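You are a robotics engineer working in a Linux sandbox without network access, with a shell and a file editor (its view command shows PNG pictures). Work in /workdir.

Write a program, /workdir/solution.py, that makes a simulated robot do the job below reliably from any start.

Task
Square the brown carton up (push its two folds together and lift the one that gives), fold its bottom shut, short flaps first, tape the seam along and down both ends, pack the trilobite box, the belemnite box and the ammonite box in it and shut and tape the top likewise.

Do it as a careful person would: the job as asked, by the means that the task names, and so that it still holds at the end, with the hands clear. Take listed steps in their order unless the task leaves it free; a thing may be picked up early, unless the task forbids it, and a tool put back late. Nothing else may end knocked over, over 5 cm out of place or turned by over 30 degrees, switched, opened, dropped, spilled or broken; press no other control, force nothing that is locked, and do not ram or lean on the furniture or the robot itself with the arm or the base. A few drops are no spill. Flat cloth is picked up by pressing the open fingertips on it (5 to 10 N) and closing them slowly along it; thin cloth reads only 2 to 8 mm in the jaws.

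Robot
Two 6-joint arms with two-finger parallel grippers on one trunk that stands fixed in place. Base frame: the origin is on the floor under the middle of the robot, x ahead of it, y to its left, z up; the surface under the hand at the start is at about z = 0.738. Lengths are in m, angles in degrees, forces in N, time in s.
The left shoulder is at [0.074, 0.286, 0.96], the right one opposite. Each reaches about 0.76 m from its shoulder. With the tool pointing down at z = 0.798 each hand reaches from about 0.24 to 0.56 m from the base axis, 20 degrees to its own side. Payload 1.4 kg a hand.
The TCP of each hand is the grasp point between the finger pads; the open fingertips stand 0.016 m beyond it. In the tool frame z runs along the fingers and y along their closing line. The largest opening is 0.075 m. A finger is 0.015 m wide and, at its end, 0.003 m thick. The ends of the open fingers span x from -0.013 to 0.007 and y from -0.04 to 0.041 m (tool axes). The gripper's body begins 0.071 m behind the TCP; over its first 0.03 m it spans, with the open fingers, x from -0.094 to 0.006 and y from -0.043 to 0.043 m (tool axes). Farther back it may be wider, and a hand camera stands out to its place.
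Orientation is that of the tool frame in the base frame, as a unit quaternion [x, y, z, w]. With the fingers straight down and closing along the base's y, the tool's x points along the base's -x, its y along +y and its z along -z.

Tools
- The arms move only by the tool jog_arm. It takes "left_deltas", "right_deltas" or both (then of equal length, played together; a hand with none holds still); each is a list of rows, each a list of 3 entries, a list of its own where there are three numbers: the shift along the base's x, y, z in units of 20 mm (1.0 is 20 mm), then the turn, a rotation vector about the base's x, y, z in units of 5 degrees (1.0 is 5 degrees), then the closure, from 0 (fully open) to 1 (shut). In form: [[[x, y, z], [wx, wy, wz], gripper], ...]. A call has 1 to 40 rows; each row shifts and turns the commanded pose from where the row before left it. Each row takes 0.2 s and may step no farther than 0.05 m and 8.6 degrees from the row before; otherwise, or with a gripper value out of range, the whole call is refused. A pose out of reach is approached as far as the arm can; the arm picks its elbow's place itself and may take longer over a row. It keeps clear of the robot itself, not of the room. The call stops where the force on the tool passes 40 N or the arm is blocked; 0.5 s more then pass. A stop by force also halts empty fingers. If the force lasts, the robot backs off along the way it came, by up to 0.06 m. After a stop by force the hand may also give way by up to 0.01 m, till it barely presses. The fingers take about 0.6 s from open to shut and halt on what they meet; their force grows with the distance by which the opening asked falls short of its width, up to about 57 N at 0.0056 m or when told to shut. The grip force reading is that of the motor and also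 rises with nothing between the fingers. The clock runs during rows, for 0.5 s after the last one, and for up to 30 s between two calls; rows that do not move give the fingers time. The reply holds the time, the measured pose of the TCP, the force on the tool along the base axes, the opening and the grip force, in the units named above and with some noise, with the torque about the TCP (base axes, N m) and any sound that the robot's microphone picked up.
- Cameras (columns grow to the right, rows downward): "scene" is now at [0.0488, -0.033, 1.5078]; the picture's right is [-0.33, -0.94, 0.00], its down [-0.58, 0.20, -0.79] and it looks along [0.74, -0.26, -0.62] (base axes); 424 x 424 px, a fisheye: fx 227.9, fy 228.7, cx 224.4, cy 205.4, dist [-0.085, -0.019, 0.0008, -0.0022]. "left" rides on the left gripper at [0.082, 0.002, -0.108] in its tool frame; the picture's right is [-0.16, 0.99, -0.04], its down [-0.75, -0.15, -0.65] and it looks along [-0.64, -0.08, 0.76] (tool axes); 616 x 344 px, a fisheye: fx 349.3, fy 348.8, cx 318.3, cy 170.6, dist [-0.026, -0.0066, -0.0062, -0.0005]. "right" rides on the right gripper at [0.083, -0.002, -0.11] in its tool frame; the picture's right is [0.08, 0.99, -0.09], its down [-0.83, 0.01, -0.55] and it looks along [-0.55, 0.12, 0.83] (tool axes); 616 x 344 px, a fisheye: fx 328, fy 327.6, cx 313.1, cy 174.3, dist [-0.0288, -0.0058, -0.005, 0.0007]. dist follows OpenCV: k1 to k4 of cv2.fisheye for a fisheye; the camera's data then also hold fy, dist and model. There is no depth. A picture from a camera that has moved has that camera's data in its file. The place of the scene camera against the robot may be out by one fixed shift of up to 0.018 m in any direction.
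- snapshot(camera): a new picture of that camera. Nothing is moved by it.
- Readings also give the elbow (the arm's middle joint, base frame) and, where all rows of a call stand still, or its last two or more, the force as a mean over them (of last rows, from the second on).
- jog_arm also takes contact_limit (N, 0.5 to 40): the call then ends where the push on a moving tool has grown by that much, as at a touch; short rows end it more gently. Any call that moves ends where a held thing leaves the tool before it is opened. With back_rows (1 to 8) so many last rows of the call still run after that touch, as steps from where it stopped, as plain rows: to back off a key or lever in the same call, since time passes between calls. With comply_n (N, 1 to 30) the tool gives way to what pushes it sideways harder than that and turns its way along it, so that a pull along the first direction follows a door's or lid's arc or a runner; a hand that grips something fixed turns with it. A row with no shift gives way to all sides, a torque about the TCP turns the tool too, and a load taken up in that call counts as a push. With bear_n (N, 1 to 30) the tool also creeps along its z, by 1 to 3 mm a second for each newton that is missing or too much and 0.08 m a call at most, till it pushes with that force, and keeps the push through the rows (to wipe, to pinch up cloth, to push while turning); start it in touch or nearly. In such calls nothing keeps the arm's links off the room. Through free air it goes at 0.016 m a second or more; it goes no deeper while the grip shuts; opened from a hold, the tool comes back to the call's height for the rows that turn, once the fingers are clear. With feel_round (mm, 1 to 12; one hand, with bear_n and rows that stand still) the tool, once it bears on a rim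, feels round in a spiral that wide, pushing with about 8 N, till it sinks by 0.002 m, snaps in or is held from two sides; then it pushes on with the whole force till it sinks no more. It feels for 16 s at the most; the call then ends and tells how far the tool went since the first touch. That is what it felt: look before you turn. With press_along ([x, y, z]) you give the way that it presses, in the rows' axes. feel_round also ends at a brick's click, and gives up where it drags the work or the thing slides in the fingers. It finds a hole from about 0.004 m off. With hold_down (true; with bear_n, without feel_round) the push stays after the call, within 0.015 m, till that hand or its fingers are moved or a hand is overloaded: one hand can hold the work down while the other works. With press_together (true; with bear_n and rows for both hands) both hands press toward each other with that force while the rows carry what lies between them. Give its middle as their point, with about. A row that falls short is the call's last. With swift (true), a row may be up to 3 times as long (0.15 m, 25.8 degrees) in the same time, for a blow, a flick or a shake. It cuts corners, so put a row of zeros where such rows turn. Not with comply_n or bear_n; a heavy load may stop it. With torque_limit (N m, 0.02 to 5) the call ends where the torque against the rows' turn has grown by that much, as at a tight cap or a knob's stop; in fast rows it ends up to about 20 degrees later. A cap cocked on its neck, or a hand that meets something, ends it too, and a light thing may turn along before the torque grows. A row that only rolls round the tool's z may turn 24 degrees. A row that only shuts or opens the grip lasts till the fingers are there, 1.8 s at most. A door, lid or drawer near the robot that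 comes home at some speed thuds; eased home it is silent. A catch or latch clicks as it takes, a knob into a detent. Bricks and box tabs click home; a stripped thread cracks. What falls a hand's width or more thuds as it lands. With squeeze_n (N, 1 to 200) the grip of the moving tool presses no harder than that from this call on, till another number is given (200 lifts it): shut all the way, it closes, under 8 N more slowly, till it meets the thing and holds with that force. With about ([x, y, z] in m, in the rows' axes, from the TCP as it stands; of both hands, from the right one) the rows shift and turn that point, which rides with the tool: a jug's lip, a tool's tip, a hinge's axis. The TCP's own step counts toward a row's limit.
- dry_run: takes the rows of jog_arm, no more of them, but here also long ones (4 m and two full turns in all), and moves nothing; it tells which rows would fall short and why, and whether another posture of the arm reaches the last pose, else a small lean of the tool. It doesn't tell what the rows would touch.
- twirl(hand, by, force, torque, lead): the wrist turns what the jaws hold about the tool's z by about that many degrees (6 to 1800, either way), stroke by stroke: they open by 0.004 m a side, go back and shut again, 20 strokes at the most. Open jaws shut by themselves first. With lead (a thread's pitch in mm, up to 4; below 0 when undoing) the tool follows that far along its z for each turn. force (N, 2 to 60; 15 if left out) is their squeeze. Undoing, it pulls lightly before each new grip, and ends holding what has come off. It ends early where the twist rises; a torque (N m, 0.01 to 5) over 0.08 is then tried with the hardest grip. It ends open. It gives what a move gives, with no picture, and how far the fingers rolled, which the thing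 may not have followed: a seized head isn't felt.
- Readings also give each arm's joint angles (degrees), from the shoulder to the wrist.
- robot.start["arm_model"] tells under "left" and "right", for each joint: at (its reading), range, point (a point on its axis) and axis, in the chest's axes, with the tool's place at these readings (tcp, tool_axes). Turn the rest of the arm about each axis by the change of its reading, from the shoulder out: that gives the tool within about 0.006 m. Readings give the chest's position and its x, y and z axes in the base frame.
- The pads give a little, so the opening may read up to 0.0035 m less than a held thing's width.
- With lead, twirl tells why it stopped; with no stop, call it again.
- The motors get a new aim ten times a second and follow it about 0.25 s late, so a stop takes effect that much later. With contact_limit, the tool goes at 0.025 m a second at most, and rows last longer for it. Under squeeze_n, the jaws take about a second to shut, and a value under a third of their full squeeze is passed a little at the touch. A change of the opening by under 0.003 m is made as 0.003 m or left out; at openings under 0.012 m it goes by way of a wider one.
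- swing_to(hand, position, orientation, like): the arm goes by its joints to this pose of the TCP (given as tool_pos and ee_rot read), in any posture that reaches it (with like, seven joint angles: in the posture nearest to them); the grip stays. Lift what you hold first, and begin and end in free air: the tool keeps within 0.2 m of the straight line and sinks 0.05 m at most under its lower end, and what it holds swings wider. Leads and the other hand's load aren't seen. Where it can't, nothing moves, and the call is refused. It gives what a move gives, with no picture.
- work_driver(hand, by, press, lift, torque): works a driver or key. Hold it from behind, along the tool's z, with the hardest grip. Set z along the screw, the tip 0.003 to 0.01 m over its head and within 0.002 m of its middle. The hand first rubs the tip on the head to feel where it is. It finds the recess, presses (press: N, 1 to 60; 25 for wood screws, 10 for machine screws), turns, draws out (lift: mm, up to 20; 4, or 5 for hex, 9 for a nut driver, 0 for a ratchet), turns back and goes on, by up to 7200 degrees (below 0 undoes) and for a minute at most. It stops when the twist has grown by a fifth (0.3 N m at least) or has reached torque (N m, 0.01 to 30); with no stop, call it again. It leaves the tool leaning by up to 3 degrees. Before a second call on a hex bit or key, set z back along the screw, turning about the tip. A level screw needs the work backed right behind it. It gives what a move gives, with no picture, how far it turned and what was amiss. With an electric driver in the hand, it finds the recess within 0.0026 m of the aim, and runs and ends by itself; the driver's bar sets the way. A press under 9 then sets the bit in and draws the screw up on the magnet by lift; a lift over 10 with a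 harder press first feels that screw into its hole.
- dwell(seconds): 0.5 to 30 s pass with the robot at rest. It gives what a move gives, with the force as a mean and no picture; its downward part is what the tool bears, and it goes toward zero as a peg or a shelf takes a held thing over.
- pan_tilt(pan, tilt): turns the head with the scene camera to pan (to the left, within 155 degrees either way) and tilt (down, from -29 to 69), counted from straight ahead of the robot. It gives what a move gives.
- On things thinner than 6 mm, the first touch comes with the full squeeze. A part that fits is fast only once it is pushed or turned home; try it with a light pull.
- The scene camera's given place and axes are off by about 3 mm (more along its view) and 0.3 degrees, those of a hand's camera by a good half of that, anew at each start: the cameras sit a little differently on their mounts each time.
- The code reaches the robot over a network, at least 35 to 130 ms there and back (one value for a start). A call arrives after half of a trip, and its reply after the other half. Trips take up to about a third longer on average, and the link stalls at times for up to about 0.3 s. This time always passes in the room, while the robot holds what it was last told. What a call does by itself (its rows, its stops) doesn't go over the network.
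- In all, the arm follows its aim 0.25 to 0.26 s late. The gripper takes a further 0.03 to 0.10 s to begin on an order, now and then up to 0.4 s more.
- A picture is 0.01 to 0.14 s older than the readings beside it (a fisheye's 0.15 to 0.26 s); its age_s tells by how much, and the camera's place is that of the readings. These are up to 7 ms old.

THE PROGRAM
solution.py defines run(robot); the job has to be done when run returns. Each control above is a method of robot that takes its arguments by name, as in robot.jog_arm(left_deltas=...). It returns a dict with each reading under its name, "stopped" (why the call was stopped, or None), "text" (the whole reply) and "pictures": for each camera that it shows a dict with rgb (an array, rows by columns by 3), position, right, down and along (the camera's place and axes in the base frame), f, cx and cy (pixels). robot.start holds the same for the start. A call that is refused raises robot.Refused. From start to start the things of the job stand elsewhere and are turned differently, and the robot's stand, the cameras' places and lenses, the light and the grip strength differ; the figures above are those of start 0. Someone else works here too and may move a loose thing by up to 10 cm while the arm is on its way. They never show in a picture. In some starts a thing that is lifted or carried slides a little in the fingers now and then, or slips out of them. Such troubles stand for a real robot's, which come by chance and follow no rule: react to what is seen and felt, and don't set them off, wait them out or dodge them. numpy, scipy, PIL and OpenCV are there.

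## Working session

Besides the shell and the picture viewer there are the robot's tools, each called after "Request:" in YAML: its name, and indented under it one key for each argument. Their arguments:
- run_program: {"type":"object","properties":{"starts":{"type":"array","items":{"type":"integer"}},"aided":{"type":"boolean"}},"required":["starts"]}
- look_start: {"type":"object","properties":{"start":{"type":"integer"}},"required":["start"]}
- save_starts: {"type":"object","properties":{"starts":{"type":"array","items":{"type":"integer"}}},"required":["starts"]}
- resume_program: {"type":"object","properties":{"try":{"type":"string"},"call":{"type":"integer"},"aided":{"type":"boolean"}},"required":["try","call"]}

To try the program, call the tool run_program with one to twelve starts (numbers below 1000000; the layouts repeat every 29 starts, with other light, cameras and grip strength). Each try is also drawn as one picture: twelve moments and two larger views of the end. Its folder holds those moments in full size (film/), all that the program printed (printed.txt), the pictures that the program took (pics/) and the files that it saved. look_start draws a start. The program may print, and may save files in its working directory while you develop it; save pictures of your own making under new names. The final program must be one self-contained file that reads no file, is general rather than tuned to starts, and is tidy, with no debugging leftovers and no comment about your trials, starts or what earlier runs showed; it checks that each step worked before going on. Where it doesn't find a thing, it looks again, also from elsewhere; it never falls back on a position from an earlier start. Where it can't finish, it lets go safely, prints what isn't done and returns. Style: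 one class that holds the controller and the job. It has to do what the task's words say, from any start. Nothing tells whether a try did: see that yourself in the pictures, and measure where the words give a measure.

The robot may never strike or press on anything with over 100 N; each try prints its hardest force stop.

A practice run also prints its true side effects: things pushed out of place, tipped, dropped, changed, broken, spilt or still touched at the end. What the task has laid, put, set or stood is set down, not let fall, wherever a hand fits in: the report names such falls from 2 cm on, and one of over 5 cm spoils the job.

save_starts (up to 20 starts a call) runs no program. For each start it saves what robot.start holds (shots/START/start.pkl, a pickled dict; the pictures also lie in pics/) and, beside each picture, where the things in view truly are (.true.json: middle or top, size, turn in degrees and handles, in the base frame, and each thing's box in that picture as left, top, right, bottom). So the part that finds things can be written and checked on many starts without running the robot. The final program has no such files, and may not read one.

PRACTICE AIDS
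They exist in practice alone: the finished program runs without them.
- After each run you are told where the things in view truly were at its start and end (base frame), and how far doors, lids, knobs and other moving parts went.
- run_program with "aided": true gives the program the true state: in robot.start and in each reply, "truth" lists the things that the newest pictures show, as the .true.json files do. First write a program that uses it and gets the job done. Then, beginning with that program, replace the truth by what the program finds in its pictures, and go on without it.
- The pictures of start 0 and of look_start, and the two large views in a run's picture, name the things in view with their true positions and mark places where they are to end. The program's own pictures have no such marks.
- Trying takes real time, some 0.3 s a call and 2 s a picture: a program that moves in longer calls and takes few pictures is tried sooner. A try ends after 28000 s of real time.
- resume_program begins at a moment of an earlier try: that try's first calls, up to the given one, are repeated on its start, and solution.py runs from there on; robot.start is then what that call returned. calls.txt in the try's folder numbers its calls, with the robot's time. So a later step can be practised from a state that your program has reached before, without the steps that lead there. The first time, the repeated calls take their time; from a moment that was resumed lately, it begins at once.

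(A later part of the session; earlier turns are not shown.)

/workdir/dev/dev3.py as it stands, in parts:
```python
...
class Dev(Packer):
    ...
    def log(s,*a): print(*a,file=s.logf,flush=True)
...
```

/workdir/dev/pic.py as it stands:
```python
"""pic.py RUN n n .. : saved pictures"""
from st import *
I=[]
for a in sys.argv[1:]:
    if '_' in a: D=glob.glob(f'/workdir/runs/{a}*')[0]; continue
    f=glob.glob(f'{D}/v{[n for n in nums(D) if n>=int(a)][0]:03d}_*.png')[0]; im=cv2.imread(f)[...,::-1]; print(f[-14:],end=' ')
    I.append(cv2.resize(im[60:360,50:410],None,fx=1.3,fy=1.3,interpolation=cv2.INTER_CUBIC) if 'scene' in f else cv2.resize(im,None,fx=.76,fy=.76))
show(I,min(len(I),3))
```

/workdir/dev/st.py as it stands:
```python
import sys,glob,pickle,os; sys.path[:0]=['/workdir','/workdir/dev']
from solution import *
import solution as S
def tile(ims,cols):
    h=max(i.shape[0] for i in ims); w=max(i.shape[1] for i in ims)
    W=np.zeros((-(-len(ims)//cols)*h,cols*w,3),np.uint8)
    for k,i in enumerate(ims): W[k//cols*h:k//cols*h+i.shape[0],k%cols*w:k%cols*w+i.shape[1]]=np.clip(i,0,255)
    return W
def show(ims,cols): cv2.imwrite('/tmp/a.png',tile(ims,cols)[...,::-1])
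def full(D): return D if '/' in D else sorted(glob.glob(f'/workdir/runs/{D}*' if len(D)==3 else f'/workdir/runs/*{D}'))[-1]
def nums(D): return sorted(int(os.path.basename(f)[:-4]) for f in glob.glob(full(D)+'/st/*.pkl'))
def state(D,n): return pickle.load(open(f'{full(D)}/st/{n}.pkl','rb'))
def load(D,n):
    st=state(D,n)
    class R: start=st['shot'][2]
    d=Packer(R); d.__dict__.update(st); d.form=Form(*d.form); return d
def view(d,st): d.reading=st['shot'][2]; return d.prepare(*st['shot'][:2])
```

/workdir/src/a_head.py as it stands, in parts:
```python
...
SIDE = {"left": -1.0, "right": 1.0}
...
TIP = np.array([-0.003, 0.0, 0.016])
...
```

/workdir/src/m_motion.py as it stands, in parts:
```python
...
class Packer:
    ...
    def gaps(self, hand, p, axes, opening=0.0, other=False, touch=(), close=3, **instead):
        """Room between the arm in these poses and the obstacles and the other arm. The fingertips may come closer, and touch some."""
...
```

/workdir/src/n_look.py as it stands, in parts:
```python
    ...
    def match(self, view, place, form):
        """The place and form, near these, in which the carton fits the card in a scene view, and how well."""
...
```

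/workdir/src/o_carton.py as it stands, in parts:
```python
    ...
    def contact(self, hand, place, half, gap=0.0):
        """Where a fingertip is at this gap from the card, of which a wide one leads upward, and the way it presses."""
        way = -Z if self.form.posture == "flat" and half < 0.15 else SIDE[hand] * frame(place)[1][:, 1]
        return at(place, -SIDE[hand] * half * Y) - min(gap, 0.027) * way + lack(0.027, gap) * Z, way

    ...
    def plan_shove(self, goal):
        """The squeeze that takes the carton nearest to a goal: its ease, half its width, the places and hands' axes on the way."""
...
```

Request:
run_program:
  starts: [2917,2918,2920,2922,2923,2924,2925,2926,2927,2928]
  aided: true

```text
start 2917: the program ran to its end; ended at 958 s after 522 calls; force stops 0; side effects: none; picture: runs/111_start2917/film.png
truly, at the start (base frame, m): brown carton middle [0.4, -0.171, 0.749], turned -100.0 degrees; trilobite box middle [0.297, 0.035, 0.773], turned 91.0 degrees; brown carton inside top [0.361, -0.163, 0.821], turned -100.0 degrees; belemnite box middle [0.461, 0.043, 0.773], turned -99.0 degrees; ammonite box middle [0.377, 0.035, 0.773], turned 169.0 degrees; brown carton back bottom flap middle [0.295, -0.294, 0.758], turned to 0.0 degrees (shut 90.0, open 0.0); brown carton front bottom flap middle [0.32, -0.156, 0.749], turned to 0.0 degrees (shut 90.0, open 0.0); brown carton left bottom flap middle [0.329, -0.127, 0.755], turned to 0.0 degrees (shut 90.0, open 0.0); brown carton back wall middle [0.375, -0.308, 0.758], turned to 178.0 degrees (shut 90.0, open 0.0); brown carton left wall middle [0.405, -0.141, 0.755], turned to 2.0 degrees (shut 90.0, open 0.0); brown carton back top flap middle [0.455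, -0.323, 0.758], turned to 0.0 degrees (shut 90.0, open 0.0); brown carton front top flap middle [0.48, -0.185, 0.749], turned to 0.0 degrees (shut 90.0, open 0.0); brown carton left top flap middle [0.481, -0.155, 0.755], turned to 0.0 degrees (shut 90.0, open 0.0); loan board middle [0.377, 0.035, 0.753], turned 90.0 degrees; red tape gun middle [0.407, -0.552, 0.776], turned -6.0 degrees; carton leaflet middle [0.721, -0.25, 0.88], turned -82.0 degrees
truly, at the end (base frame, m): brown carton middle [0.529, -0.197, 0.795], turned -81.0 degrees; trilobite box middle [0.47, -0.148, 0.773], turned -171.0 degrees; belemnite box middle [0.5, -0.274, 0.773], turned 9.0 degrees; ammonite box middle [0.475, -0.213, 0.769], turned 11.0 degrees; red tape gun middle [0.411, -0.553, 0.776], turned -6.0 degrees; brown carton right top flap middle [0.467, -0.277, 0.837], turned to 90.0 degrees (shut 90.0, open 0.0); brown carton back top flap middle [0.424, -0.22, 0.84], turned to 90.3 degrees (shut 90.0, open 0.0); brown carton right wall middle [0.474, -0.312, 0.795], turned to 87.2 degrees (shut 90.0, open 0.0); brown carton back wall middle [0.388, -0.225, 0.795], turned to 92.8 degrees (shut 90.0, open 0.0); brown carton right bottom flap middle [0.467, -0.277, 0.753], turned to 89.7 degrees (shut 90.0, open 0.0); brown carton front top flap middle [0.494, -0.202, 0.84], turned to 90.3 degrees (shut 90.0, open 0.0); brown carton back bottom flap middle [0.424, -0.22, 0.749], turned to 90.0 degrees (shut 90.0, open 0.0); brown carton left top flap middle [0.45, -0.146, 0.837], turned to 90.0 degrees (shut 90.0, open 0.0); brown carton left bottom flap middle [0.45, -0.146, 0.753], turned to 89.7 degrees (shut 90.0, open 0.0); brown carton left wall middle [0.443, -0.111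, 0.795], turned to 87.2 degrees (shut 90.0, open 0.0)
truly, parts that move: brown carton back bottom flap turns from 90 (shut) to 0 (open) degrees: 0 at the start, -5.3 to 90.4 on the way, 90 at the end; brown carton front bottom flap turns from 90 (shut) to 0 (open) degrees: 0 at the start, -0.1 to 90.4 on the way, 90 at the end; brown carton left bottom flap turns from 90 (shut) to 0 (open) degrees: 0 at the start, 0 to 108.4 on the way, 89.7 at the end; brown carton back wall turns from 90 (shut) to 0 (open) degrees: 178 at the start, 45 to 178 on the way, 92.8 at the end; brown carton left wall turns from 90 (shut) to 0 (open) degrees: 2 at the start, 2 to 135 on the way, 87.2 at the end; brown carton back top flap turns from 90 (shut) to 0 (open) degrees: 0 at the start, -7 to 90.4 on the way, 90.3 at the end; brown carton front top flap turns from 90 (shut) to 0 (open) degrees: 0 at the start, -3.6 to 90.4 on the way, 90.3 at the end; brown carton left top flap turns from 90 (shut) to 0 (open) degrees: 0 at the start, 0 to 109 on the way, 90 at the end

start 2918: the program ran to its end; ended at 1047 s after 559 calls; force stops 0; side effects: none; picture: runs/111_start2918/film.png
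truly, at the start (base frame, m): brown carton middle [0.45, 0.003, 0.751], turned 0.0 degrees; trilobite box middle [0.471, 0.222, 0.775], turned -5.0 degrees; brown carton inside top [0.451, -0.036, 0.823], turned 0.0 degrees; belemnite box middle [0.387, 0.216, 0.775], turned 88.0 degrees; ammonite box middle [0.561, 0.201, 0.775], turned 104.0 degrees; loan board middle [0.473, 0.211, 0.755], turned -88.0 degrees; brown carton left bottom flap middle [0.421, -0.074, 0.758], turned to 0.0 degrees (shut 90.0, open 0.0); brown carton left wall middle [0.42, 0.003, 0.758], turned to 2.0 degrees (shut 90.0, open 0.0); brown carton left top flap middle [0.42, 0.081, 0.758], turned to 0.0 degrees (shut 90.0, open 0.0); brown carton front bottom flap middle [0.451, -0.078, 0.751], turned to 0.0 degrees (shut 90.0, open 0.0); brown carton front top flap middle [0.45, 0.085, 0.751], turned to 0.0 degrees (shut 90.0, open 0.0); brown carton back top flap middle [0.59, 0.086, 0.76], turned to 0.0 degrees (shut 90.0, open 0.0); brown carton back wall middle [0.59, 0.005, 0.76], turned to 178.0 degrees (shut 90.0, open 0.0); brown carton back bottom flap middle [0.591, -0.077, 0.76], turned to 0.0 degrees (shut 90.0, open 0.0)
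truly, at the end (base frame, m): brown carton middle [0.55, -0.188, 0.797], turned -84.0 degrees; ammonite box middle [0.492, -0.198, 0.771], turned 7.0 degrees; brown carton right top flap middle [0.484, -0.264, 0.839], turned to 90.0 degrees (shut 90.0, open 0.0); red tape gun middle [0.485, -0.429, 0.779], turned -13.0 degrees; brown carton right wall middle [0.489, -0.299, 0.797], turned to 87.4 degrees (shut 90.0, open 0.0); brown carton back top flap middle [0.443, -0.205, 0.843], turned to 90.3 degrees (shut 90.0, open 0.0); brown carton back wall middle [0.408, -0.209, 0.797], turned to 92.6 degrees (shut 90.0, open 0.0); brown carton front top flap middle [0.514, -0.191, 0.843], turned to 90.3 degrees (shut 90.0, open 0.0); loan board middle [0.473, 0.211, 0.756], turned -88.0 degrees; brown carton left top flap middle [0.473, -0.132, 0.839], turned to 90.0 degrees (shut 90.0, open 0.0)
truly, parts that move: brown carton left bottom flap turns from 90 (shut) to 0 (open) degrees: 0 at the start, 0 to 108.4 on the way, 89.7 at the end; brown carton left wall turns from 90 (shut) to 0 (open) degrees: 2 at the start, 2 to 135 on the way, 87.4 at the end; brown carton left top flap turns from 90 (shut) to 0 (open) degrees: 0 at the start, 0 to 111.9 on the way, 90 at the end; brown carton front bottom flap turns from 90 (shut) to 0 (open) degrees: 0 at the start, -0.5 to 90.4 on the way, 90 at the end; brown carton front top flap turns from 90 (shut) to 0 (open) degrees: 0 at the start, -4 to 90.4 on the way, 90.3 at the end; brown carton back top flap turns from 90 (shut) to 0 (open) degrees: 0 at the start, -6.1 to 90.4 on the way, 90.3 at the end; brown carton back wall turns from 90 (shut) to 0 (open) degrees: 178 at the start, 45 to 178 on the way, 92.6 at the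 end; brown carton back bottom flap turns from 90 (shut) to 0 (open) degrees: 0 at the start, -4.8 to 90.4 on the way, 90 at the end

start 2920: the program ran to its end; ended at 993 s after 561 calls; force stops 0; side effects: none; picture: runs/111_start2920/film.png
truly, at the start (base frame, m): brown carton middle [0.386, -0.104, 0.735], turned -110.0 degrees; trilobite box middle [0.505, 0.149, 0.76], turned 149.0 degrees; brown carton inside top [0.348, -0.091, 0.807], turned -110.0 degrees; belemnite box middle [0.593, 0.187, 0.76], turned -56.0 degrees; ammonite box middle [0.415, 0.118, 0.76], turned -57.0 degrees; brown carton front bottom flap middle [0.309, -0.077, 0.735], turned to 0.0 degrees (shut 90.0, open 0.0); brown carton left bottom flap middle [0.323, -0.05, 0.741], turned to 0.0 degrees (shut 90.0, open 0.0); brown carton back bottom flap middle [0.262, -0.209, 0.744], turned to 0.0 degrees (shut 90.0, open 0.0); brown carton left wall middle [0.396, -0.076, 0.741], turned to 2.0 degrees (shut 90.0, open 0.0); brown carton back wall middle [0.339, -0.236, 0.744], turned to 178.0 degrees (shut 90.0, open 0.0); brown carton right bottom flap middle [0.256, -0.239, 0.737], turned to -0.0 degrees (shut 90.0, open 0.0); brown carton left top flap middle [0.469, -0.102, 0.741], turned to 0.0 degrees (shut 90.0, open 0.0); brown carton front top flap middle [0.462, -0.132, 0.735], turned to 0.0 degrees (shut 90.0, open 0.0); brown carton back top flap middle [0.415, -0.264, 0.744], turned to 0.0 degrees (shut 90.0, open 0.0); loan board middle [0.505, 0.149, 0.739], turned 108.0 degrees
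truly, at the end (base frame, m): brown carton middle [0.53, -0.186, 0.781], turned -83.0 degrees; ammonite box middle [0.473, -0.199, 0.756], turned 8.0 degrees; red tape gun middle [0.458, -0.521, 0.762], turned 10.0 degrees; brown carton right top flap middle [0.466, -0.262, 0.822], turned to 90.0 degrees (shut 90.0, open 0.0); brown carton right wall middle [0.471, -0.298, 0.781], turned to 88.0 degrees (shut 90.0, open 0.0); brown carton back top flap middle [0.423, -0.203, 0.826], turned to 90.3 degrees (shut 90.0, open 0.0); brown carton back wall middle [0.388, -0.207, 0.781], turned to 92.0 degrees (shut 90.0, open 0.0); brown carton front top flap middle [0.495, -0.19, 0.826], turned to 90.3 degrees (shut 90.0, open 0.0); brown carton left top flap middle [0.452, -0.131, 0.822], turned to 90.0 degrees (shut 90.0, open 0.0)
truly, parts that move: brown carton front bottom flap turns from 90 (shut) to 0 (open) degrees: 0 at the start, 0 to 90.4 on the way, 90 at the end; brown carton left bottom flap turns from 90 (shut) to 0 (open) degrees: 0 at the start, 0 to 111.1 on the way, 89.7 at the end; brown carton back bottom flap turns from 90 (shut) to 0 (open) degrees: 0 at the start, -5.3 to 90.4 on the way, 90 at the end; brown carton left wall turns from 90 (shut) to 0 (open) degrees: 2 at the start, 2 to 135 on the way, 88 at the end; brown carton back wall turns from 90 (shut) to 0 (open) degrees: 178 at the start, 45 to 178 on the way, 92 at the end; brown carton right bottom flap turns from 90 (shut) to 0 (open) degrees: -0 at the start, -0 to 113.4 on the way, 89.7 at the end; brown carton left top flap turns from 90 (shut) to 0 (open) degrees: 0 at the start, 0 to 106.1 on the way, 90 at the end; brown carton front top flap turns from 90 (shut) to 0 (open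) degrees: 0 at the start, -3.8 to 90.4 on the way, 90.3 at the end

start 2922: the program ran to its end; ended at 1040 s after 578 calls; force stops 0; side effects: none; picture: runs/111_start2922/film.png
truly, at the start (base frame, m): brown carton middle [0.497, -0.268, 0.749], turned -67.0 degrees; trilobite box middle [0.589, -0.002, 0.773], turned 7.0 degrees; brown carton inside top [0.461, -0.283, 0.821], turned -67.0 degrees; belemnite box middle [0.587, -0.079, 0.773], turned -4.0 degrees; ammonite box middle [0.586, 0.095, 0.773], turned 169.0 degrees; brown carton left bottom flap middle [0.414, -0.27, 0.756], turned to 0.0 degrees (shut 90.0, open 0.0); brown carton front bottom flap middle [0.423, -0.3, 0.749], turned to 0.0 degrees (shut 90.0, open 0.0); brown carton left wall middle [0.486, -0.24, 0.756], turned to 2.0 degrees (shut 90.0, open 0.0); brown carton left top flap middle [0.557, -0.21, 0.756], turned to 0.0 degrees (shut 90.0, open 0.0); brown carton back bottom flap middle [0.477, -0.428, 0.758], turned to 0.0 degrees (shut 90.0, open 0.0); brown carton front top flap middle [0.572, -0.236, 0.749], turned to 0.0 degrees (shut 90.0, open 0.0); brown carton back wall middle [0.552, -0.396, 0.758], turned to 178.0 degrees (shut 90.0, open 0.0); brown carton back top flap middle [0.627, -0.365, 0.758], turned to 0.0 degrees (shut 90.0, open 0.0); loan board middle [0.593, 0.009, 0.754], turned -177.0 degrees
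truly, at the end (base frame, m): brown carton middle [0.537, -0.236, 0.795], turned -85.0 degrees; ammonite box middle [0.487, -0.244, 0.768], turned 6.0 degrees; brown carton right top flap middle [0.471, -0.312, 0.837], turned to 90.0 degrees (shut 90.0, open 0.0); brown carton back top flap middle [0.43, -0.252, 0.841], turned to 90.3 degrees (shut 90.0, open 0.0); brown carton right wall middle [0.475, -0.347, 0.795], turned to 87.3 degrees (shut 90.0, open 0.0); brown carton back wall middle [0.395, -0.256, 0.795], turned to 92.7 degrees (shut 90.0, open 0.0); brown carton right bottom flap middle [0.471, -0.312, 0.753], turned to 89.7 degrees (shut 90.0, open 0.0); brown carton front top flap middle [0.501, -0.239, 0.841], turned to 90.3 degrees (shut 90.0, open 0.0); brown carton back bottom flap middle [0.43, -0.252, 0.749], turned to 90.0 degrees (shut 90.0, open 0.0); brown carton left top flap middle [0.461, -0.179, 0.837], turned to 90.0 degrees (shut 90.0, open 0.0); red tape gun middle [0.495, -0.643, 0.777], turned -8.0 degrees; brown carton left wall middle [0.456, -0.144, 0.795], turned to 87.3 degrees (shut 90.0, open 0.0)
truly, parts that move: brown carton left bottom flap turns from 90 (shut) to 0 (open) degrees: 0 at the start, 0 to 107.8 on the way, 89.7 at the end; brown carton front bottom flap turns from 90 (shut) to 0 (open) degrees: 0 at the start, -0.3 to 90.4 on the way, 90 at the end; brown carton left wall turns from 90 (shut) to 0 (open) degrees: 2 at the start, 2 to 135 on the way, 87.3 at the end; brown carton left top flap turns from 90 (shut) to 0 (open) degrees: 0 at the start, 0 to 110 on the way, 90 at the end; brown carton back bottom flap turns from 90 (shut) to 0 (open) degrees: 0 at the start, -11.9 to 90.4 on the way, 90 at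 the end; brown carton front top flap turns from 90 (shut) to 0 (open) degrees: 0 at the start, -2.8 to 90.4 on the way, 90.3 at the end; brown carton back wall turns from 90 (shut) to 0 (open) degrees: 178 at the start, 45 to 178 on the way, 92.7 at the end; brown carton back top flap turns from 90 (shut) to 0 (open) degrees: 0 at the start, -0.1 to 90.4 on the way, 90.3 at the end

start 2923: the program ran to its end; ended at 1051 s after 604 calls; force stops 0; side effects: none; picture: runs/111_start2923/film.png
truly, at the start (base frame, m): brown carton middle [0.433, -0.101, 0.736], turned -107.0 degrees; trilobite box middle [0.517, 0.255, 0.761], turned -25.0 degrees; brown carton inside top [0.395, -0.089, 0.807], turned -107.0 degrees; belemnite box middle [0.493, 0.19, 0.761], turned 155.0 degrees; ammonite box middle [0.427, 0.114, 0.761], turned -37.0 degrees; brown carton front bottom flap middle [0.355, -0.077, 0.736], turned to 0.0 degrees (shut 90.0, open 0.0); brown carton left bottom flap middle [0.368, -0.05, 0.742], turned to 0.0 degrees (shut 90.0, open 0.0); brown carton back bottom flap middle [0.315, -0.211, 0.745], turned to 0.0 degrees (shut 90.0, open 0.0); brown carton left wall middle [0.442, -0.072, 0.742], turned to 2.0 degrees (shut 90.0, open 0.0); brown carton right bottom flap middle [0.31, -0.241, 0.738], turned to -0.0 degrees (shut 90.0, open 0.0); brown carton back wall middle [0.393, -0.235, 0.745], turned to 178.0 degrees (shut 90.0, open 0.0); brown carton left top flap middle [0.516, -0.094, 0.742], turned to 0.0 degrees (shut 90.0, open 0.0); brown carton front top flap middle [0.511, -0.124, 0.736], turned to 0.0 degrees (shut 90.0, open 0.0); brown carton back top flap middle [0.471, -0.258, 0.745], turned to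 0.0 degrees (shut 90.0, open 0.0); loan board middle [0.479, 0.193, 0.74], turned -29.0 degrees
truly, at the end (base frame, m): brown carton middle [0.532, -0.187, 0.781], turned -84.0 degrees; ammonite box middle [0.484, -0.195, 0.756], turned -173.0 degrees; red tape gun middle [0.399, -0.52, 0.763], turned 1.0 degrees; brown carton right top flap middle [0.467, -0.263, 0.823], turned to 90.0 degrees (shut 90.0, open 0.0); brown carton right wall middle [0.471, -0.298, 0.781], turned to 88.3 degrees (shut 90.0, open 0.0); brown carton back top flap middle [0.425, -0.203, 0.827], turned to 90.3 degrees (shut 90.0, open 0.0); brown carton back wall middle [0.389, -0.206, 0.781], turned to 91.7 degrees (shut 90.0, open 0.0); brown carton front top flap middle [0.496, -0.191, 0.827], turned to 90.3 degrees (shut 90.0, open 0.0); brown carton left top flap middle [0.454, -0.131, 0.823], turned to 90.0 degrees (shut 90.0, open 0.0); loan board middle [0.479, 0.193, 0.74], turned -29.0 degrees; brown carton front bottom flap middle [0.496, -0.191, 0.736], turned to 90.0 degrees (shut 90.0, open 0.0)
truly, parts that move: brown carton front bottom flap turns from 90 (shut) to 0 (open) degrees: 0 at the start, 0 to 90.4 on the way, 90 at the end; brown carton left bottom flap turns from 90 (shut) to 0 (open) degrees: 0 at the start, 0 to 115.2 on the way, 89.7 at the end; brown carton back bottom flap turns from 90 (shut) to 0 (open) degrees: 0 at the start, -3.4 to 90.4 on the way, 90 at the end; brown carton left wall turns from 90 (shut) to 0 (open) degrees: 2 at the start, 2 to 135 on the way, 88.3 at the end; brown carton right bottom flap turns from 90 (shut) to 0 (open) degrees: -0 at the start, -0 to 115.3 on the way, 89.7 at the end; brown carton back wall turns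 from 90 (shut) to 0 (open) degrees: 178 at the start, 45 to 178 on the way, 91.7 at the end; brown carton left top flap turns from 90 (shut) to 0 (open) degrees: 0 at the start, 0 to 110.6 on the way, 90 at the end; brown carton front top flap turns from 90 (shut) to 0 (open) degrees: 0 at the start, -4.4 to 90.4 on the way, 90.3 at the end

start 2924: the program ran to its end; ended at 980 s after 539 calls; force stops 0; side effects: none; picture: runs/111_start2924/film.png
truly, at the start (base frame, m): brown carton middle [0.377, -0.115, 0.732], turned -84.0 degrees; trilobite box middle [0.298, 0.067, 0.756], turned 34.0 degrees; brown carton inside top [0.338, -0.12, 0.803], turned -84.0 degrees; belemnite box middle [0.371, 0.117, 0.756], turned -65.0 degrees; ammonite box middle [0.439, 0.177, 0.756], turned 133.0 degrees; loan board middle [0.357, 0.121, 0.736], turned 123.0 degrees; brown carton left bottom flap middle [0.297, -0.094, 0.738], turned to 0.0 degrees (shut 90.0, open 0.0); brown carton front bottom flap middle [0.296, -0.124, 0.732], turned to 0.0 degrees (shut 90.0, open 0.0); brown carton left wall middle [0.374, -0.085, 0.738], turned to 2.0 degrees (shut 90.0, open 0.0); brown carton left top flap middle [0.451, -0.077, 0.738], turned to 0.0 degrees (shut 90.0, open 0.0); brown carton front top flap middle [0.458, -0.107, 0.732], turned to 0.0 degrees (shut 90.0, open 0.0); brown carton back bottom flap middle [0.311, -0.263, 0.741], turned to 0.0 degrees (shut 90.0, open 0.0); brown carton back wall middle [0.392, -0.255, 0.741], turned to 178.0 degrees (shut 90.0, open 0.0); brown carton back top flap middle [0.473, -0.246, 0.741], turned to 0.0 degrees (shut 90.0, open 0.0); carton leaflet middle [0.707, -0.127, 0.863], turned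 -80.0 degrees
truly, at the end (base frame, m): brown carton middle [0.527, -0.187, 0.777], turned -85.0 degrees; ammonite box middle [0.476, -0.198, 0.752], turned 5.0 degrees; brown carton right top flap middle [0.461, -0.262, 0.819], turned to 90.0 degrees (shut 90.0, open 0.0); red tape gun middle [0.464, -0.498, 0.759], turned -14.0 degrees; brown carton right wall middle [0.465, -0.298, 0.777], turned to 87.8 degrees (shut 90.0, open 0.0); brown carton back top flap middle [0.42, -0.202, 0.823], turned to 90.3 degrees (shut 90.0, open 0.0); brown carton back wall middle [0.385, -0.205, 0.777], turned to 92.2 degrees (shut 90.0, open 0.0); brown carton front top flap middle [0.492, -0.19, 0.823], turned to 90.3 degrees (shut 90.0, open 0.0); brown carton left top flap middle [0.451, -0.13, 0.819], turned to 90.0 degrees (shut 90.0, open 0.0); loan board middle [0.357, 0.121, 0.736], turned 123.0 degrees
truly, parts that move: brown carton left bottom flap turns from 90 (shut) to 0 (open) degrees: 0 at the start, 0 to 113.9 on the way, 89.7 at the end; brown carton front bottom flap turns from 90 (shut) to 0 (open) degrees: 0 at the start, 0 to 90.4 on the way, 90 at the end; brown carton left wall turns from 90 (shut) to 0 (open) degrees: 2 at the start, 2 to 135 on the way, 87.8 at the end; brown carton left top flap turns from 90 (shut) to 0 (open) degrees: 0 at the start, 0 to 113.3 on the way, 90 at the end; brown carton front top flap turns from 90 (shut) to 0 (open) degrees: 0 at the start, -2.7 to 90.4 on the way, 90.3 at the end; brown carton back bottom flap turns from 90 (shut) to 0 (open) degrees: 0 at the start, -5 to 90.4 on the way, 90 at the end; brown carton back wall turns from 90 (shut) to 0 (open) degrees: 178 at the start, 45 to 178 on the way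, 92.2 at the end; brown carton back top flap turns from 90 (shut) to 0 (open) degrees: 0 at the start, -7 to 90.4 on the way, 90.3 at the end

start 2925: the program ran to its end; ended at 976 s after 524 calls; force stops 0; side effects: none; picture: runs/111_start2925/film.png
truly, at the start (base frame, m): brown carton middle [0.38, -0.15, 0.74], turned -74.0 degrees; trilobite box middle [0.382, 0.031, 0.766], turned 11.0 degrees; brown carton inside top [0.342, -0.161, 0.811], turned -74.0 degrees; belemnite box middle [0.353, 0.096, 0.766], turned -2.0 degrees; ammonite box middle [0.329, 0.193, 0.766], turned 33.0 degrees; loan board middle [0.357, 0.112, 0.744], turned -158.0 degrees; brown carton left bottom flap middle [0.297, -0.142, 0.746], turned to 0.0 degrees (shut 90.0, open 0.0); brown carton front bottom flap middle [0.302, -0.172, 0.74], turned to 0.0 degrees (shut 90.0, open 0.0); brown carton left wall middle [0.371, -0.121, 0.746], turned to 2.0 degrees (shut 90.0, open 0.0); brown carton back bottom flap middle [0.341, -0.307, 0.749], turned to 0.0 degrees (shut 90.0, open 0.0); brown carton left top flap middle [0.446, -0.099, 0.746], turned to 0.0 degrees (shut 90.0, open 0.0); brown carton front top flap middle [0.458, -0.127, 0.74], turned to 0.0 degrees (shut 90.0, open 0.0); brown carton back wall middle [0.419, -0.284, 0.749], turned to 178.0 degrees (shut 90.0, open 0.0); brown carton back top flap middle [0.497, -0.261, 0.749], turned to 0.0 degrees (shut 90.0, open 0.0); red tape gun middle [0.364, -0.517, 0.767], turned -9.0 degrees
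truly, at the end (base frame, m): brown carton middle [0.531, -0.184, 0.785], turned -84.0 degrees; ammonite box middle [0.488, -0.194, 0.761], turned 7.0 degrees; red tape gun middle [0.361, -0.52, 0.767], turned -9.0 degrees; brown carton right top flap middle [0.465, -0.261, 0.827], turned to 90.0 degrees (shut 90.0, open 0.0); brown carton right wall middle [0.47, -0.296, 0.785], turned to 87.2 degrees (shut 90.0, open 0.0); brown carton back top flap middle [0.424, -0.202, 0.831], turned to 90.3 degrees (shut 90.0, open 0.0); brown carton back wall middle [0.389, -0.206, 0.785], turned to 92.8 degrees (shut 90.0, open 0.0); brown carton front top flap middle [0.495, -0.188, 0.831], turned to 90.3 degrees (shut 90.0, open 0.0); brown carton left top flap middle [0.454, -0.129, 0.827], turned to 90.0 degrees (shut 90.0, open 0.0); loan board middle [0.357, 0.112, 0.744], turned -158.0 degrees
truly, parts that move: brown carton left bottom flap turns from 90 (shut) to 0 (open) degrees: 0 at the start, 0 to 107.3 on the way, 89.7 at the end; brown carton front bottom flap turns from 90 (shut) to 0 (open) degrees: 0 at the start, -0.5 to 90.4 on the way, 90 at the end; brown carton left wall turns from 90 (shut) to 0 (open) degrees: 2 at the start, 2 to 135 on the way, 87.2 at the end; brown carton back bottom flap turns from 90 (shut) to 0 (open) degrees: 0 at the start, -7.1 to 90.4 on the way, 90 at the end; brown carton left top flap turns from 90 (shut) to 0 (open) degrees: 0 at the start, 0 to 111.2 on the way, 90 at the end; brown carton front top flap turns from 90 (shut) to 0 (open) degrees: 0 at the start, -3.1 to 90.4 on the way, 90.3 at the end; brown carton back wall turns from 90 (shut) to 0 (open) degrees: 178 at the start, 45 to 178 on the way, 92.8 at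 the end; brown carton back top flap turns from 90 (shut) to 0 (open) degrees: 0 at the start, -4.9 to 90.4 on the way, 90.3 at the end

start 2926: the program ran to its end; ended at 995 s after 534 calls; force stops 0; side effects: none; picture: runs/111_start2926/film.png
truly, at the start (base frame, m): brown carton middle [0.49, -0.172, 0.733], turned -105.0 degrees; trilobite box middle [0.536, 0.016, 0.755], turned -36.0 degrees; brown carton inside top [0.452, -0.162, 0.804], turned -105.0 degrees; belemnite box middle [0.363, 0.049, 0.755], turned 148.0 degrees; ammonite box middle [0.458, 0.051, 0.755], turned 79.0 degrees; brown carton back bottom flap middle [0.375, -0.286, 0.741], turned to 0.0 degrees (shut 90.0, open 0.0); brown carton right bottom flap middle [0.371, -0.316, 0.735], turned to -0.0 degrees (shut 90.0, open 0.0); brown carton front bottom flap middle [0.412, -0.151, 0.733], turned to 0.0 degrees (shut 90.0, open 0.0); brown carton left bottom flap middle [0.423, -0.123, 0.739], turned to 0.0 degrees (shut 90.0, open 0.0); brown carton back wall middle [0.453, -0.307, 0.741], turned to 178.0 degrees (shut 90.0, open 0.0); brown carton left wall middle [0.498, -0.143, 0.739], turned to 2.0 degrees (shut 90.0, open 0.0); brown carton back top flap middle [0.532, -0.329, 0.741], turned to 0.0 degrees (shut 90.0, open 0.0); brown carton front top flap middle [0.569, -0.193, 0.733], turned to 0.0 degrees (shut 90.0, open 0.0); brown carton left top flap middle [0.573, -0.163, 0.739], turned to 0.0 degrees (shut 90.0, open 0.0); loan board middle [0.451, 0.044, 0.736], turned -109.0 degrees
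truly, at the end (base frame, m): brown carton middle [0.532, -0.197, 0.778], turned -83.0 degrees; ammonite box middle [0.478, -0.208, 0.751], turned 6.0 degrees; brown carton right top flap middle [0.468, -0.274, 0.82], turned to 90.0 degrees (shut 90.0, open 0.0); brown carton right wall middle [0.474, -0.309, 0.778], turned to 87.6 degrees (shut 90.0, open 0.0); brown carton back top flap middle [0.426, -0.215, 0.824], turned to 90.3 degrees (shut 90.0, open 0.0); brown carton back wall middle [0.391, -0.22, 0.778], turned to 92.4 degrees (shut 90.0, open 0.0); red tape gun middle [0.483, -0.61, 0.76], turned 7.0 degrees; brown carton front top flap middle [0.497, -0.201, 0.824], turned to 90.3 degrees (shut 90.0, open 0.0); brown carton left top flap middle [0.455, -0.142, 0.82], turned to 90.0 degrees (shut 90.0, open 0.0)
truly, parts that move: brown carton back bottom flap turns from 90 (shut) to 0 (open) degrees: 0 at the start, -4.9 to 90.4 on the way, 90 at the end; brown carton right bottom flap turns from 90 (shut) to 0 (open) degrees: -0 at the start, -0 to 114.9 on the way, 89.7 at the end; brown carton front bottom flap turns from 90 (shut) to 0 (open) degrees: 0 at the start, -0.9 to 90.4 on the way, 90 at the end; brown carton left bottom flap turns from 90 (shut) to 0 (open) degrees: 0 at the start, 0 to 114.3 on the way, 89.7 at the end; brown carton back wall turns from 90 (shut) to 0 (open) degrees: 178 at the start, 45 to 178 on the way, 92.4 at the end; brown carton left wall turns from 90 (shut) to 0 (open) degrees: 2 at the start, 2 to 135 on the way, 87.6 at the end; brown carton back top flap turns from 90 (shut) to 0 (open) degrees: 0 at the start, -7.3 to 90.4 on the way, 90.3 at the end; brown carton front top flap turns from 90 (shut) to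 0 (open) degrees: 0 at the start, -3.6 to 90.3 on the way, 90.3 at the end

start 2927: the program ran to its end; ended at 1004 s after 552 calls; force stops 0; side effects: none; picture: runs/111_start2927/film.png
truly, at the start (base frame, m): brown carton middle [0.38, -0.174, 0.732], turned -71.0 degrees; trilobite box middle [0.425, 0.197, 0.755], turned -160.0 degrees; brown carton inside top [0.343, -0.187, 0.804], turned -71.0 degrees; belemnite box middle [0.382, 0.258, 0.755], turned -151.0 degrees; ammonite box middle [0.44, 0.122, 0.755], turned 38.0 degrees; brown carton left bottom flap middle [0.297, -0.172, 0.738], turned to 0.0 degrees (shut 90.0, open 0.0); brown carton left wall middle [0.37, -0.146, 0.738], turned to 2.0 degrees (shut 90.0, open 0.0); brown carton front bottom flap middle [0.303, -0.201, 0.732], turned to 0.0 degrees (shut 90.0, open 0.0); brown carton left top flap middle [0.443, -0.12, 0.738], turned to 0.0 degrees (shut 90.0, open 0.0); brown carton front top flap middle [0.457, -0.147, 0.732], turned to 0.0 degrees (shut 90.0, open 0.0); brown carton back bottom flap middle [0.35, -0.333, 0.741], turned to 0.0 degrees (shut 90.0, open 0.0); brown carton back wall middle [0.427, -0.306, 0.741], turned to 178.0 degrees (shut 90.0, open 0.0); loan board middle [0.419, 0.191, 0.736], turned 23.0 degrees; brown carton back top flap middle [0.503, -0.279, 0.741], turned to 0.0 degrees (shut 90.0, open 0.0); red tape gun middle [0.416, -0.493, 0.759], turned -10.0 degrees
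truly, at the end (base frame, m): brown carton middle [0.526, -0.188, 0.778], turned -86.0 degrees; ammonite box middle [0.474, -0.195, 0.751], turned 4.0 degrees; red tape gun middle [0.417, -0.493, 0.759], turned -11.0 degrees; brown carton right top flap middle [0.459, -0.263, 0.819], turned to 90.0 degrees (shut 90.0, open 0.0); brown carton right wall middle [0.463, -0.298, 0.778], turned to 87.3 degrees (shut 90.0, open 0.0); brown carton back top flap middle [0.419, -0.203, 0.823], turned to 90.3 degrees (shut 90.0, open 0.0); brown carton back wall middle [0.384, -0.205, 0.778], turned to 92.7 degrees (shut 90.0, open 0.0); brown carton right bottom flap middle [0.459, -0.263, 0.736], turned to 89.7 degrees (shut 90.0, open 0.0); brown carton front top flap middle [0.491, -0.191, 0.823], turned to 90.3 degrees (shut 90.0, open 0.0); loan board middle [0.419, 0.191, 0.736], turned 23.0 degrees
truly, parts that move: brown carton left bottom flap turns from 90 (shut) to 0 (open) degrees: 0 at the start, 0 to 111.5 on the way, 89.7 at the end; brown carton left wall turns from 90 (shut) to 0 (open) degrees: 2 at the start, 2 to 135 on the way, 87.3 at the end; brown carton front bottom flap turns from 90 (shut) to 0 (open) degrees: 0 at the start, 0 to 90.4 on the way, 90 at the end; brown carton left top flap turns from 90 (shut) to 0 (open) degrees: 0 at the start, 0 to 112.8 on the way, 90 at the end; brown carton front top flap turns from 90 (shut) to 0 (open) degrees: 0 at the start, -2.5 to 90.4 on the way, 90.3 at the end; brown carton back bottom flap turns from 90 (shut) to 0 (open) degrees: 0 at the start, -6.6 to 90.4 on the way, 90 at the end; brown carton back wall turns from 90 (shut) to 0 (open) degrees: 178 at the start, 45 to 178 on the way, 92.7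 at the end; brown carton back top flap turns from 90 (shut) to 0 (open) degrees: 0 at the start, -0.8 to 90.4 on the way, 90.3 at the end

start 2928: the program ran to its end; ended at 983 s after 556 calls; force stops 0; side effects: none; picture: runs/111_start2928/film.png
truly, at the start (base frame, m): brown carton middle [0.383, -0.05, 0.739], turned -50.0 degrees; trilobite box middle [0.386, 0.209, 0.762], turned -123.0 degrees; brown carton inside top [0.353, -0.075, 0.811], turned -50.0 degrees; belemnite box middle [0.456, 0.185, 0.762], turned -121.0 degrees; ammonite box middle [0.313, 0.25, 0.762], turned -118.0 degrees; brown carton left bottom flap middle [0.305, -0.077, 0.746], turned to 0.0 degrees (shut 90.0, open 0.0); brown carton front bottom flap middle [0.321, -0.102, 0.739], turned to 0.0 degrees (shut 90.0, open 0.0); brown carton left wall middle [0.364, -0.027, 0.746], turned to 2.0 degrees (shut 90.0, open 0.0); loan board middle [0.39, 0.222, 0.743], turned -119.0 degrees; brown carton left top flap middle [0.422, 0.024, 0.746], turned to 0.0 degrees (shut 90.0, open 0.0); brown carton front top flap middle [0.445, 0.003, 0.739], turned to 0.0 degrees (shut 90.0, open 0.0); brown carton back bottom flap middle [0.412, -0.209, 0.748], turned to 0.0 degrees (shut 90.0, open 0.0); brown carton back wall middle [0.474, -0.156, 0.748], turned to 178.0 degrees (shut 90.0, open 0.0); brown carton back top flap middle [0.536, -0.103, 0.748], turned to 0.0 degrees (shut 90.0, open 0.0)
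truly, at the end (base frame, m): brown carton middle [0.526, -0.179, 0.785], turned -78.0 degrees; ammonite box middle [0.469, -0.194, 0.758], turned -165.0 degrees; red tape gun middle [0.424, -0.48, 0.767], turned 7.0 degrees; brown carton right top flap middle [0.469, -0.262, 0.827], turned to 90.0 degrees (shut 90.0, open 0.0); brown carton back top flap middle [0.421, -0.207, 0.831], turned to 90.3 degrees (shut 90.0, open 0.0); brown carton right wall middle [0.478, -0.296, 0.785], turned to 87.5 degrees (shut 90.0, open 0.0); brown carton back wall middle [0.387, -0.215, 0.785], turned to 92.5 degrees (shut 90.0, open 0.0); loan board middle [0.391, 0.222, 0.743], turned -119.0 degrees; brown carton front top flap middle [0.491, -0.186, 0.831], turned to 90.3 degrees (shut 90.0, open 0.0); brown carton left top flap middle [0.443, -0.132, 0.827], turned to 90.0 degrees (shut 90.0, open 0.0); polishing cloth middle [0.5, -0.713, 0.765], its own corners [[0.485, -0.698, 0.739], [0.519, -0.806, 0.746], [0.525, -0.654, 0.79], [0.525, -0.596, 0.739]], 19% lying open; brown carton left wall middle [0.434, -0.097, 0.785], turned to 87.5 degrees (shut 90.0, open 0.0)
truly, parts that move: brown carton left bottom flap turns from 90 (shut) to 0 (open) degrees: 0 at the start, 0 to 109.7 on the way, 89.7 at the end; brown carton front bottom flap turns from 90 (shut) to 0 (open) degrees: 0 at the start, 0 to 90.4 on the way, 90 at the end; brown carton left wall turns from 90 (shut) to 0 (open) degrees: 2 at the start, 2 to 135 on the way, 87.5 at the end; brown carton left top flap turns from 90 (shut) to 0 (open) degrees: 0 at the start, 0 to 111.6 on the way, 90 at the end; brown carton front top flap turns from 90 (shut) to 0 (open) degrees: 0 at the start, -2.6 to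 90.4 on the way, 90.3 at the end; brown carton back bottom flap turns from 90 (shut) to 0 (open) degrees: 0 at the start, -4.9 to 90.4 on the way, 90 at the end; brown carton back wall turns from 90 (shut) to 0 (open) degrees: 178 at the start, 45 to 178 on the way, 92.5 at the end; brown carton back top flap turns from 90 (shut) to 0 (open) degrees: 0 at the start, -8.1 to 90.4 on the way, 90.3 at the end
```

```bash
cd /workdir && dev/sum 111
```

```text
111_start2917 L17 t958 [47 75 87 135 174 234 243 255 281 323 350 399 438 495 DONE] err [ 0.  -1.5] flanks=9 picks=4
    178:seen mv33 q0.97 err[11,-7]-0; 442:seen mv0 q0.35 err[1,0]-5
111_start2918 L18 t1047 [47 77 89 137 175 233 242 254 298 340 385 433 474 533 DONE] err [3. 1.] flanks=11 picks=6
    179:seen mv45 q0.96 err[6,1]1
111_start2920 L20 t993 [48 73 85 133 175 235 244 256 300 343 388 436 476 535 DONE] err [4. 2.] flanks=9 picks=6
111_start2922 L22 t1040 [48 81 93 141 182 261 270 271 324 367 406 455 494 553 DONE] err [1. 1.] flanks=14 stands=1 picks=7
    186:seen mv55 q0.94 err[5,-1]1; 201:seen mv26 q0.97 err[5,1]-2; 502:hug<shove STOP  row 13 (left hand): the arm was blocked (arm near the other arm); 505:seen mv50 q0.90 err[-2,4]4
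111_start2923 L23 t1051 [48 86 98 146 219 277 286 287 338 380 423 471 510 579 DONE] err [1. 1.] flanks=12 stands=1 picks=6
    155:take_gun<tape_end STOP  row 4 (right hand): the held thing left the tool; the commanded ; tape17/0.31; tape17/0.25; 519:seen mv33 q0.93 err[6,-2]0
111_start2924 L24 t980 [48 73 85 133 170 232 241 253 280 323 364 412 450 513 DONE] err [0. 0.] flanks=10 picks=5
    179:seen mv49 q0.92 err[7,1]-5
111_start2925 L25 t976 [47 72 84 132 172 234 243 255 281 307 351 399 438 497 DONE] err [1. 0.] flanks=9 picks=4
    176:seen mv30 q0.93 err[3,-1]-1; 447:seen mv31 q0.89 err[5,-3]1
111_start2926 L26 t994 [47 72 84 132 170 229 238 250 296 322 365 413 451 508 DONE] err [4. 3.] flanks=9 picks=5
    174:seen mv78 q0.97 err[8,2]-2
111_start2927 L27 t1004 [48 73 85 133 171 232 241 242 296 340 383 431 467 526 DONE] err [ 3. -1.] flanks=10 stands=1 picks=7
    180:seen mv30 q0.95 err[13,-5]-5
111_start2928 L28 t983 [48 72 84 132 168 223 232 244 284 342 387 435 471 530 DONE] err [-2.  2.] flanks=9 picks=8
    177:seen mv34 q0.93 err[5,3]-6
```

```bash
cd /workdir; grep -B1 "^  note \[" runs/111_start2923/log.txt | cut -c1-150; dev/lr 111_start2922 495 505 | cut -c1-200; grep "^44[6-9]" runs/106_start2905/log.txt | cut -c1-250; dev/py dev/pic.py 111_start2923 $(grep -B1 "^  note \[" runs/111_start2923/log.txt | awk '/#/{print $2}' | head -3)
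```

```text
  # 216 right 
  note [0.876,0.283,0.308,0.325,0.335,0.631,0.613,0.606,0.583,0.609,0.558,0.589,0.565,0.579,0.582,0.568,0.544]
--
  # 274 right  C=[456,-196,850,-165,90]
  note [1.127,0.246,0.27,0.265,0.254,0.649,0.6,0.622,0.623,0.646,0.625,0.619,0.616,0.558,0.57,0.587,0.528]
--
  # 507 right 
  note [0.647,0.367,0.344,0.396,0.43,0.846,0.57,0.551,0.583,0.558,0.515,0.525,0.537,0.523,0.534,0.493,0.498]
--
  # 576 right 
  note [0.65,0.36,0.385,0.381,0.4,0.83,0.573,0.585,0.585,0.537,0.527,0.516,0.502,0.514,0.471,0.514,0.509]
495 t896 travel<flank l [435,-127,849] e[-2,5,-8] | r [487,-388,852] e[-1,0,-5] 
 seen [462,-260] -170 moved 1 q0.94 err[-1,-1]1
497 t899 hug l [446,-160,827] e[2,-1,8] F[1,-7,-1] | r [478,-361,815] e[-3,1,-4] F[-1,6,1] 
498 t903 hug l [331,-210,850] e[3,-1,-2] | r [574,-291,853] e[-1,4,1] C=[456,-246,795,-113,90] amm=[447,-265,768,-112,0]
 seen [460,-246] -112 moved 11 q0.77 err[4,1]1
500 t906 travel<flank l [499,-148,850] e[1,5,-7] | r [418,-338,855] e[-5,1,-2] 
 seen [456,-244] -112 moved 5 q0.95 err[0,3]1
502 t909 hug l [483,-177,822] e[-1,-1,3] F[-3,-6,0] | r [426,-312,819] e[-3,0,0] F[3,7,0] C=[458,-243,795,-114,90] amm=[449,-261,768,-113,0]
 STOP row 13 (left hand): the arm was blocked (arm near the other arm); the commanded pose is now the measured one 
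 SWING 504 left None
 SWING 505 right None
505 t914 hug l [396,-174,811] e[62,43,-41] | r [478,-314,809] e[-47,-34,-43] C=[440,-242,795,-55,90] amm=[452,-259,768,-54,0]
 seen [439,-237] -51 moved 50 q0.90 err[-2,4]4
447 t807 travel<flank l [418,-135,848] e[2,4,1] w0 q[51,50,60,37,86,-5] | r [359,-335,844] e[-7,0,-4] w0 q[-18,13,118,42,64,-34] 
449 t810 hug<shove l [405,-163,817] e[-2,2,7] F[-1,-8,-2] w0 q[54,55,57,35,87,-3] | r [364,-308,808] e[-1,-2,-2] F[2,6,2] w0 q[-13,16,126,29,64,-27]  C=[384,-234,792,-105,89] tri=[436,-271,770,-102,1] bel=[311,-239,769,75,1] amm=[377,-254,767,-106,4]
v216_right.png v274_right.png v507_right.png 
```

View /tmp/a.png

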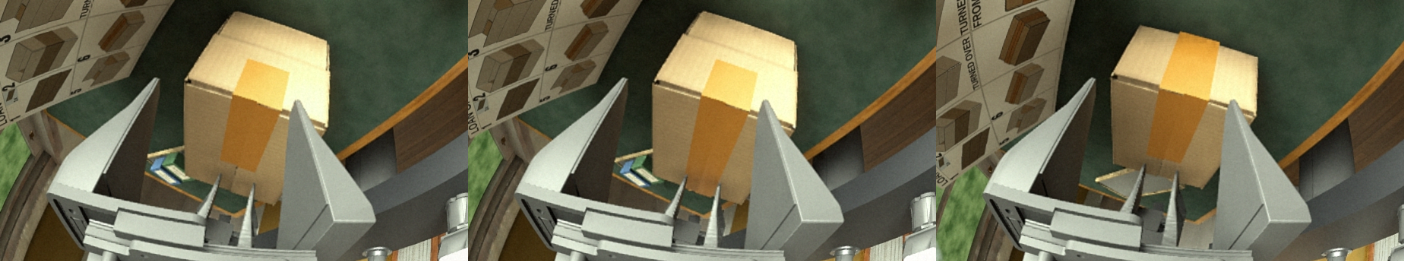

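```bash
cd /workdir && cat > /tmp/t4.py <<'E'
from st import *
import re,time
out=[]
for D in sorted(glob.glob('runs/10[6]_*')+glob.glob('runs/111_*')):
    L=open(D+'/log.txt').read().splitlines(); n=0; step=0
    for l in L:
        if l.startswith('=='): step=l.split()[1]
        m=re.match(r'(\d+) t\d+ travel<flank',l)
        if m and step in('6','14'):
            n=int(m[1])+1; d=load(D,n); t=time.time(); e,half,stops=d.plan_shove(d.spot); t=time.time()-t
            if not stops: continue
            g=[]
            for place,axes in stops:
                P={h:(d.contact(h,place,half)[0]-axes[h]@TIP,axes[h]) for h in SIDE}
                g.append(d.gaps('right',*P['right'],other=P['left'])['arm'])
            out.append((min(g),D[-4:],n,np.argmin(g),len(g),round(e,2),round(t,1)))
for o in sorted(out)[:12]: print('%.0f'%(o[0]*1e3),*o[1:],end='; ')
print(len(out),np.median([o[0] for o in out]),np.mean([o[4] for o in out]),np.mean([o[5] for o in out]))
E
dev/py /tmp/t4.py
```

```text
29 2922 501 10 11 0.52 0.3; 38 2919 467 9 10 0.47 0.3; 39 2917 440 4 5 0.48 0.4; 43 2905 448 9 10 0.46 0.4; 43 2927 474 10 11 0.43 0.3; 52 2900 492 6 7 0.6 0.2; 55 2922 496 6 7 0.41 0.2; 57 2906 522 8 10 0.34 0.3; 64 2917 445 9 10 0.55 0.3; 65 2919 462 6 7 0.61 0.3; 68 2907 449 10 11 0.32 0.3; 70 2906 517 6 7 0.34 0.2; 118 0.14040613970550725 6.771186440677966 0.719406779661017
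```

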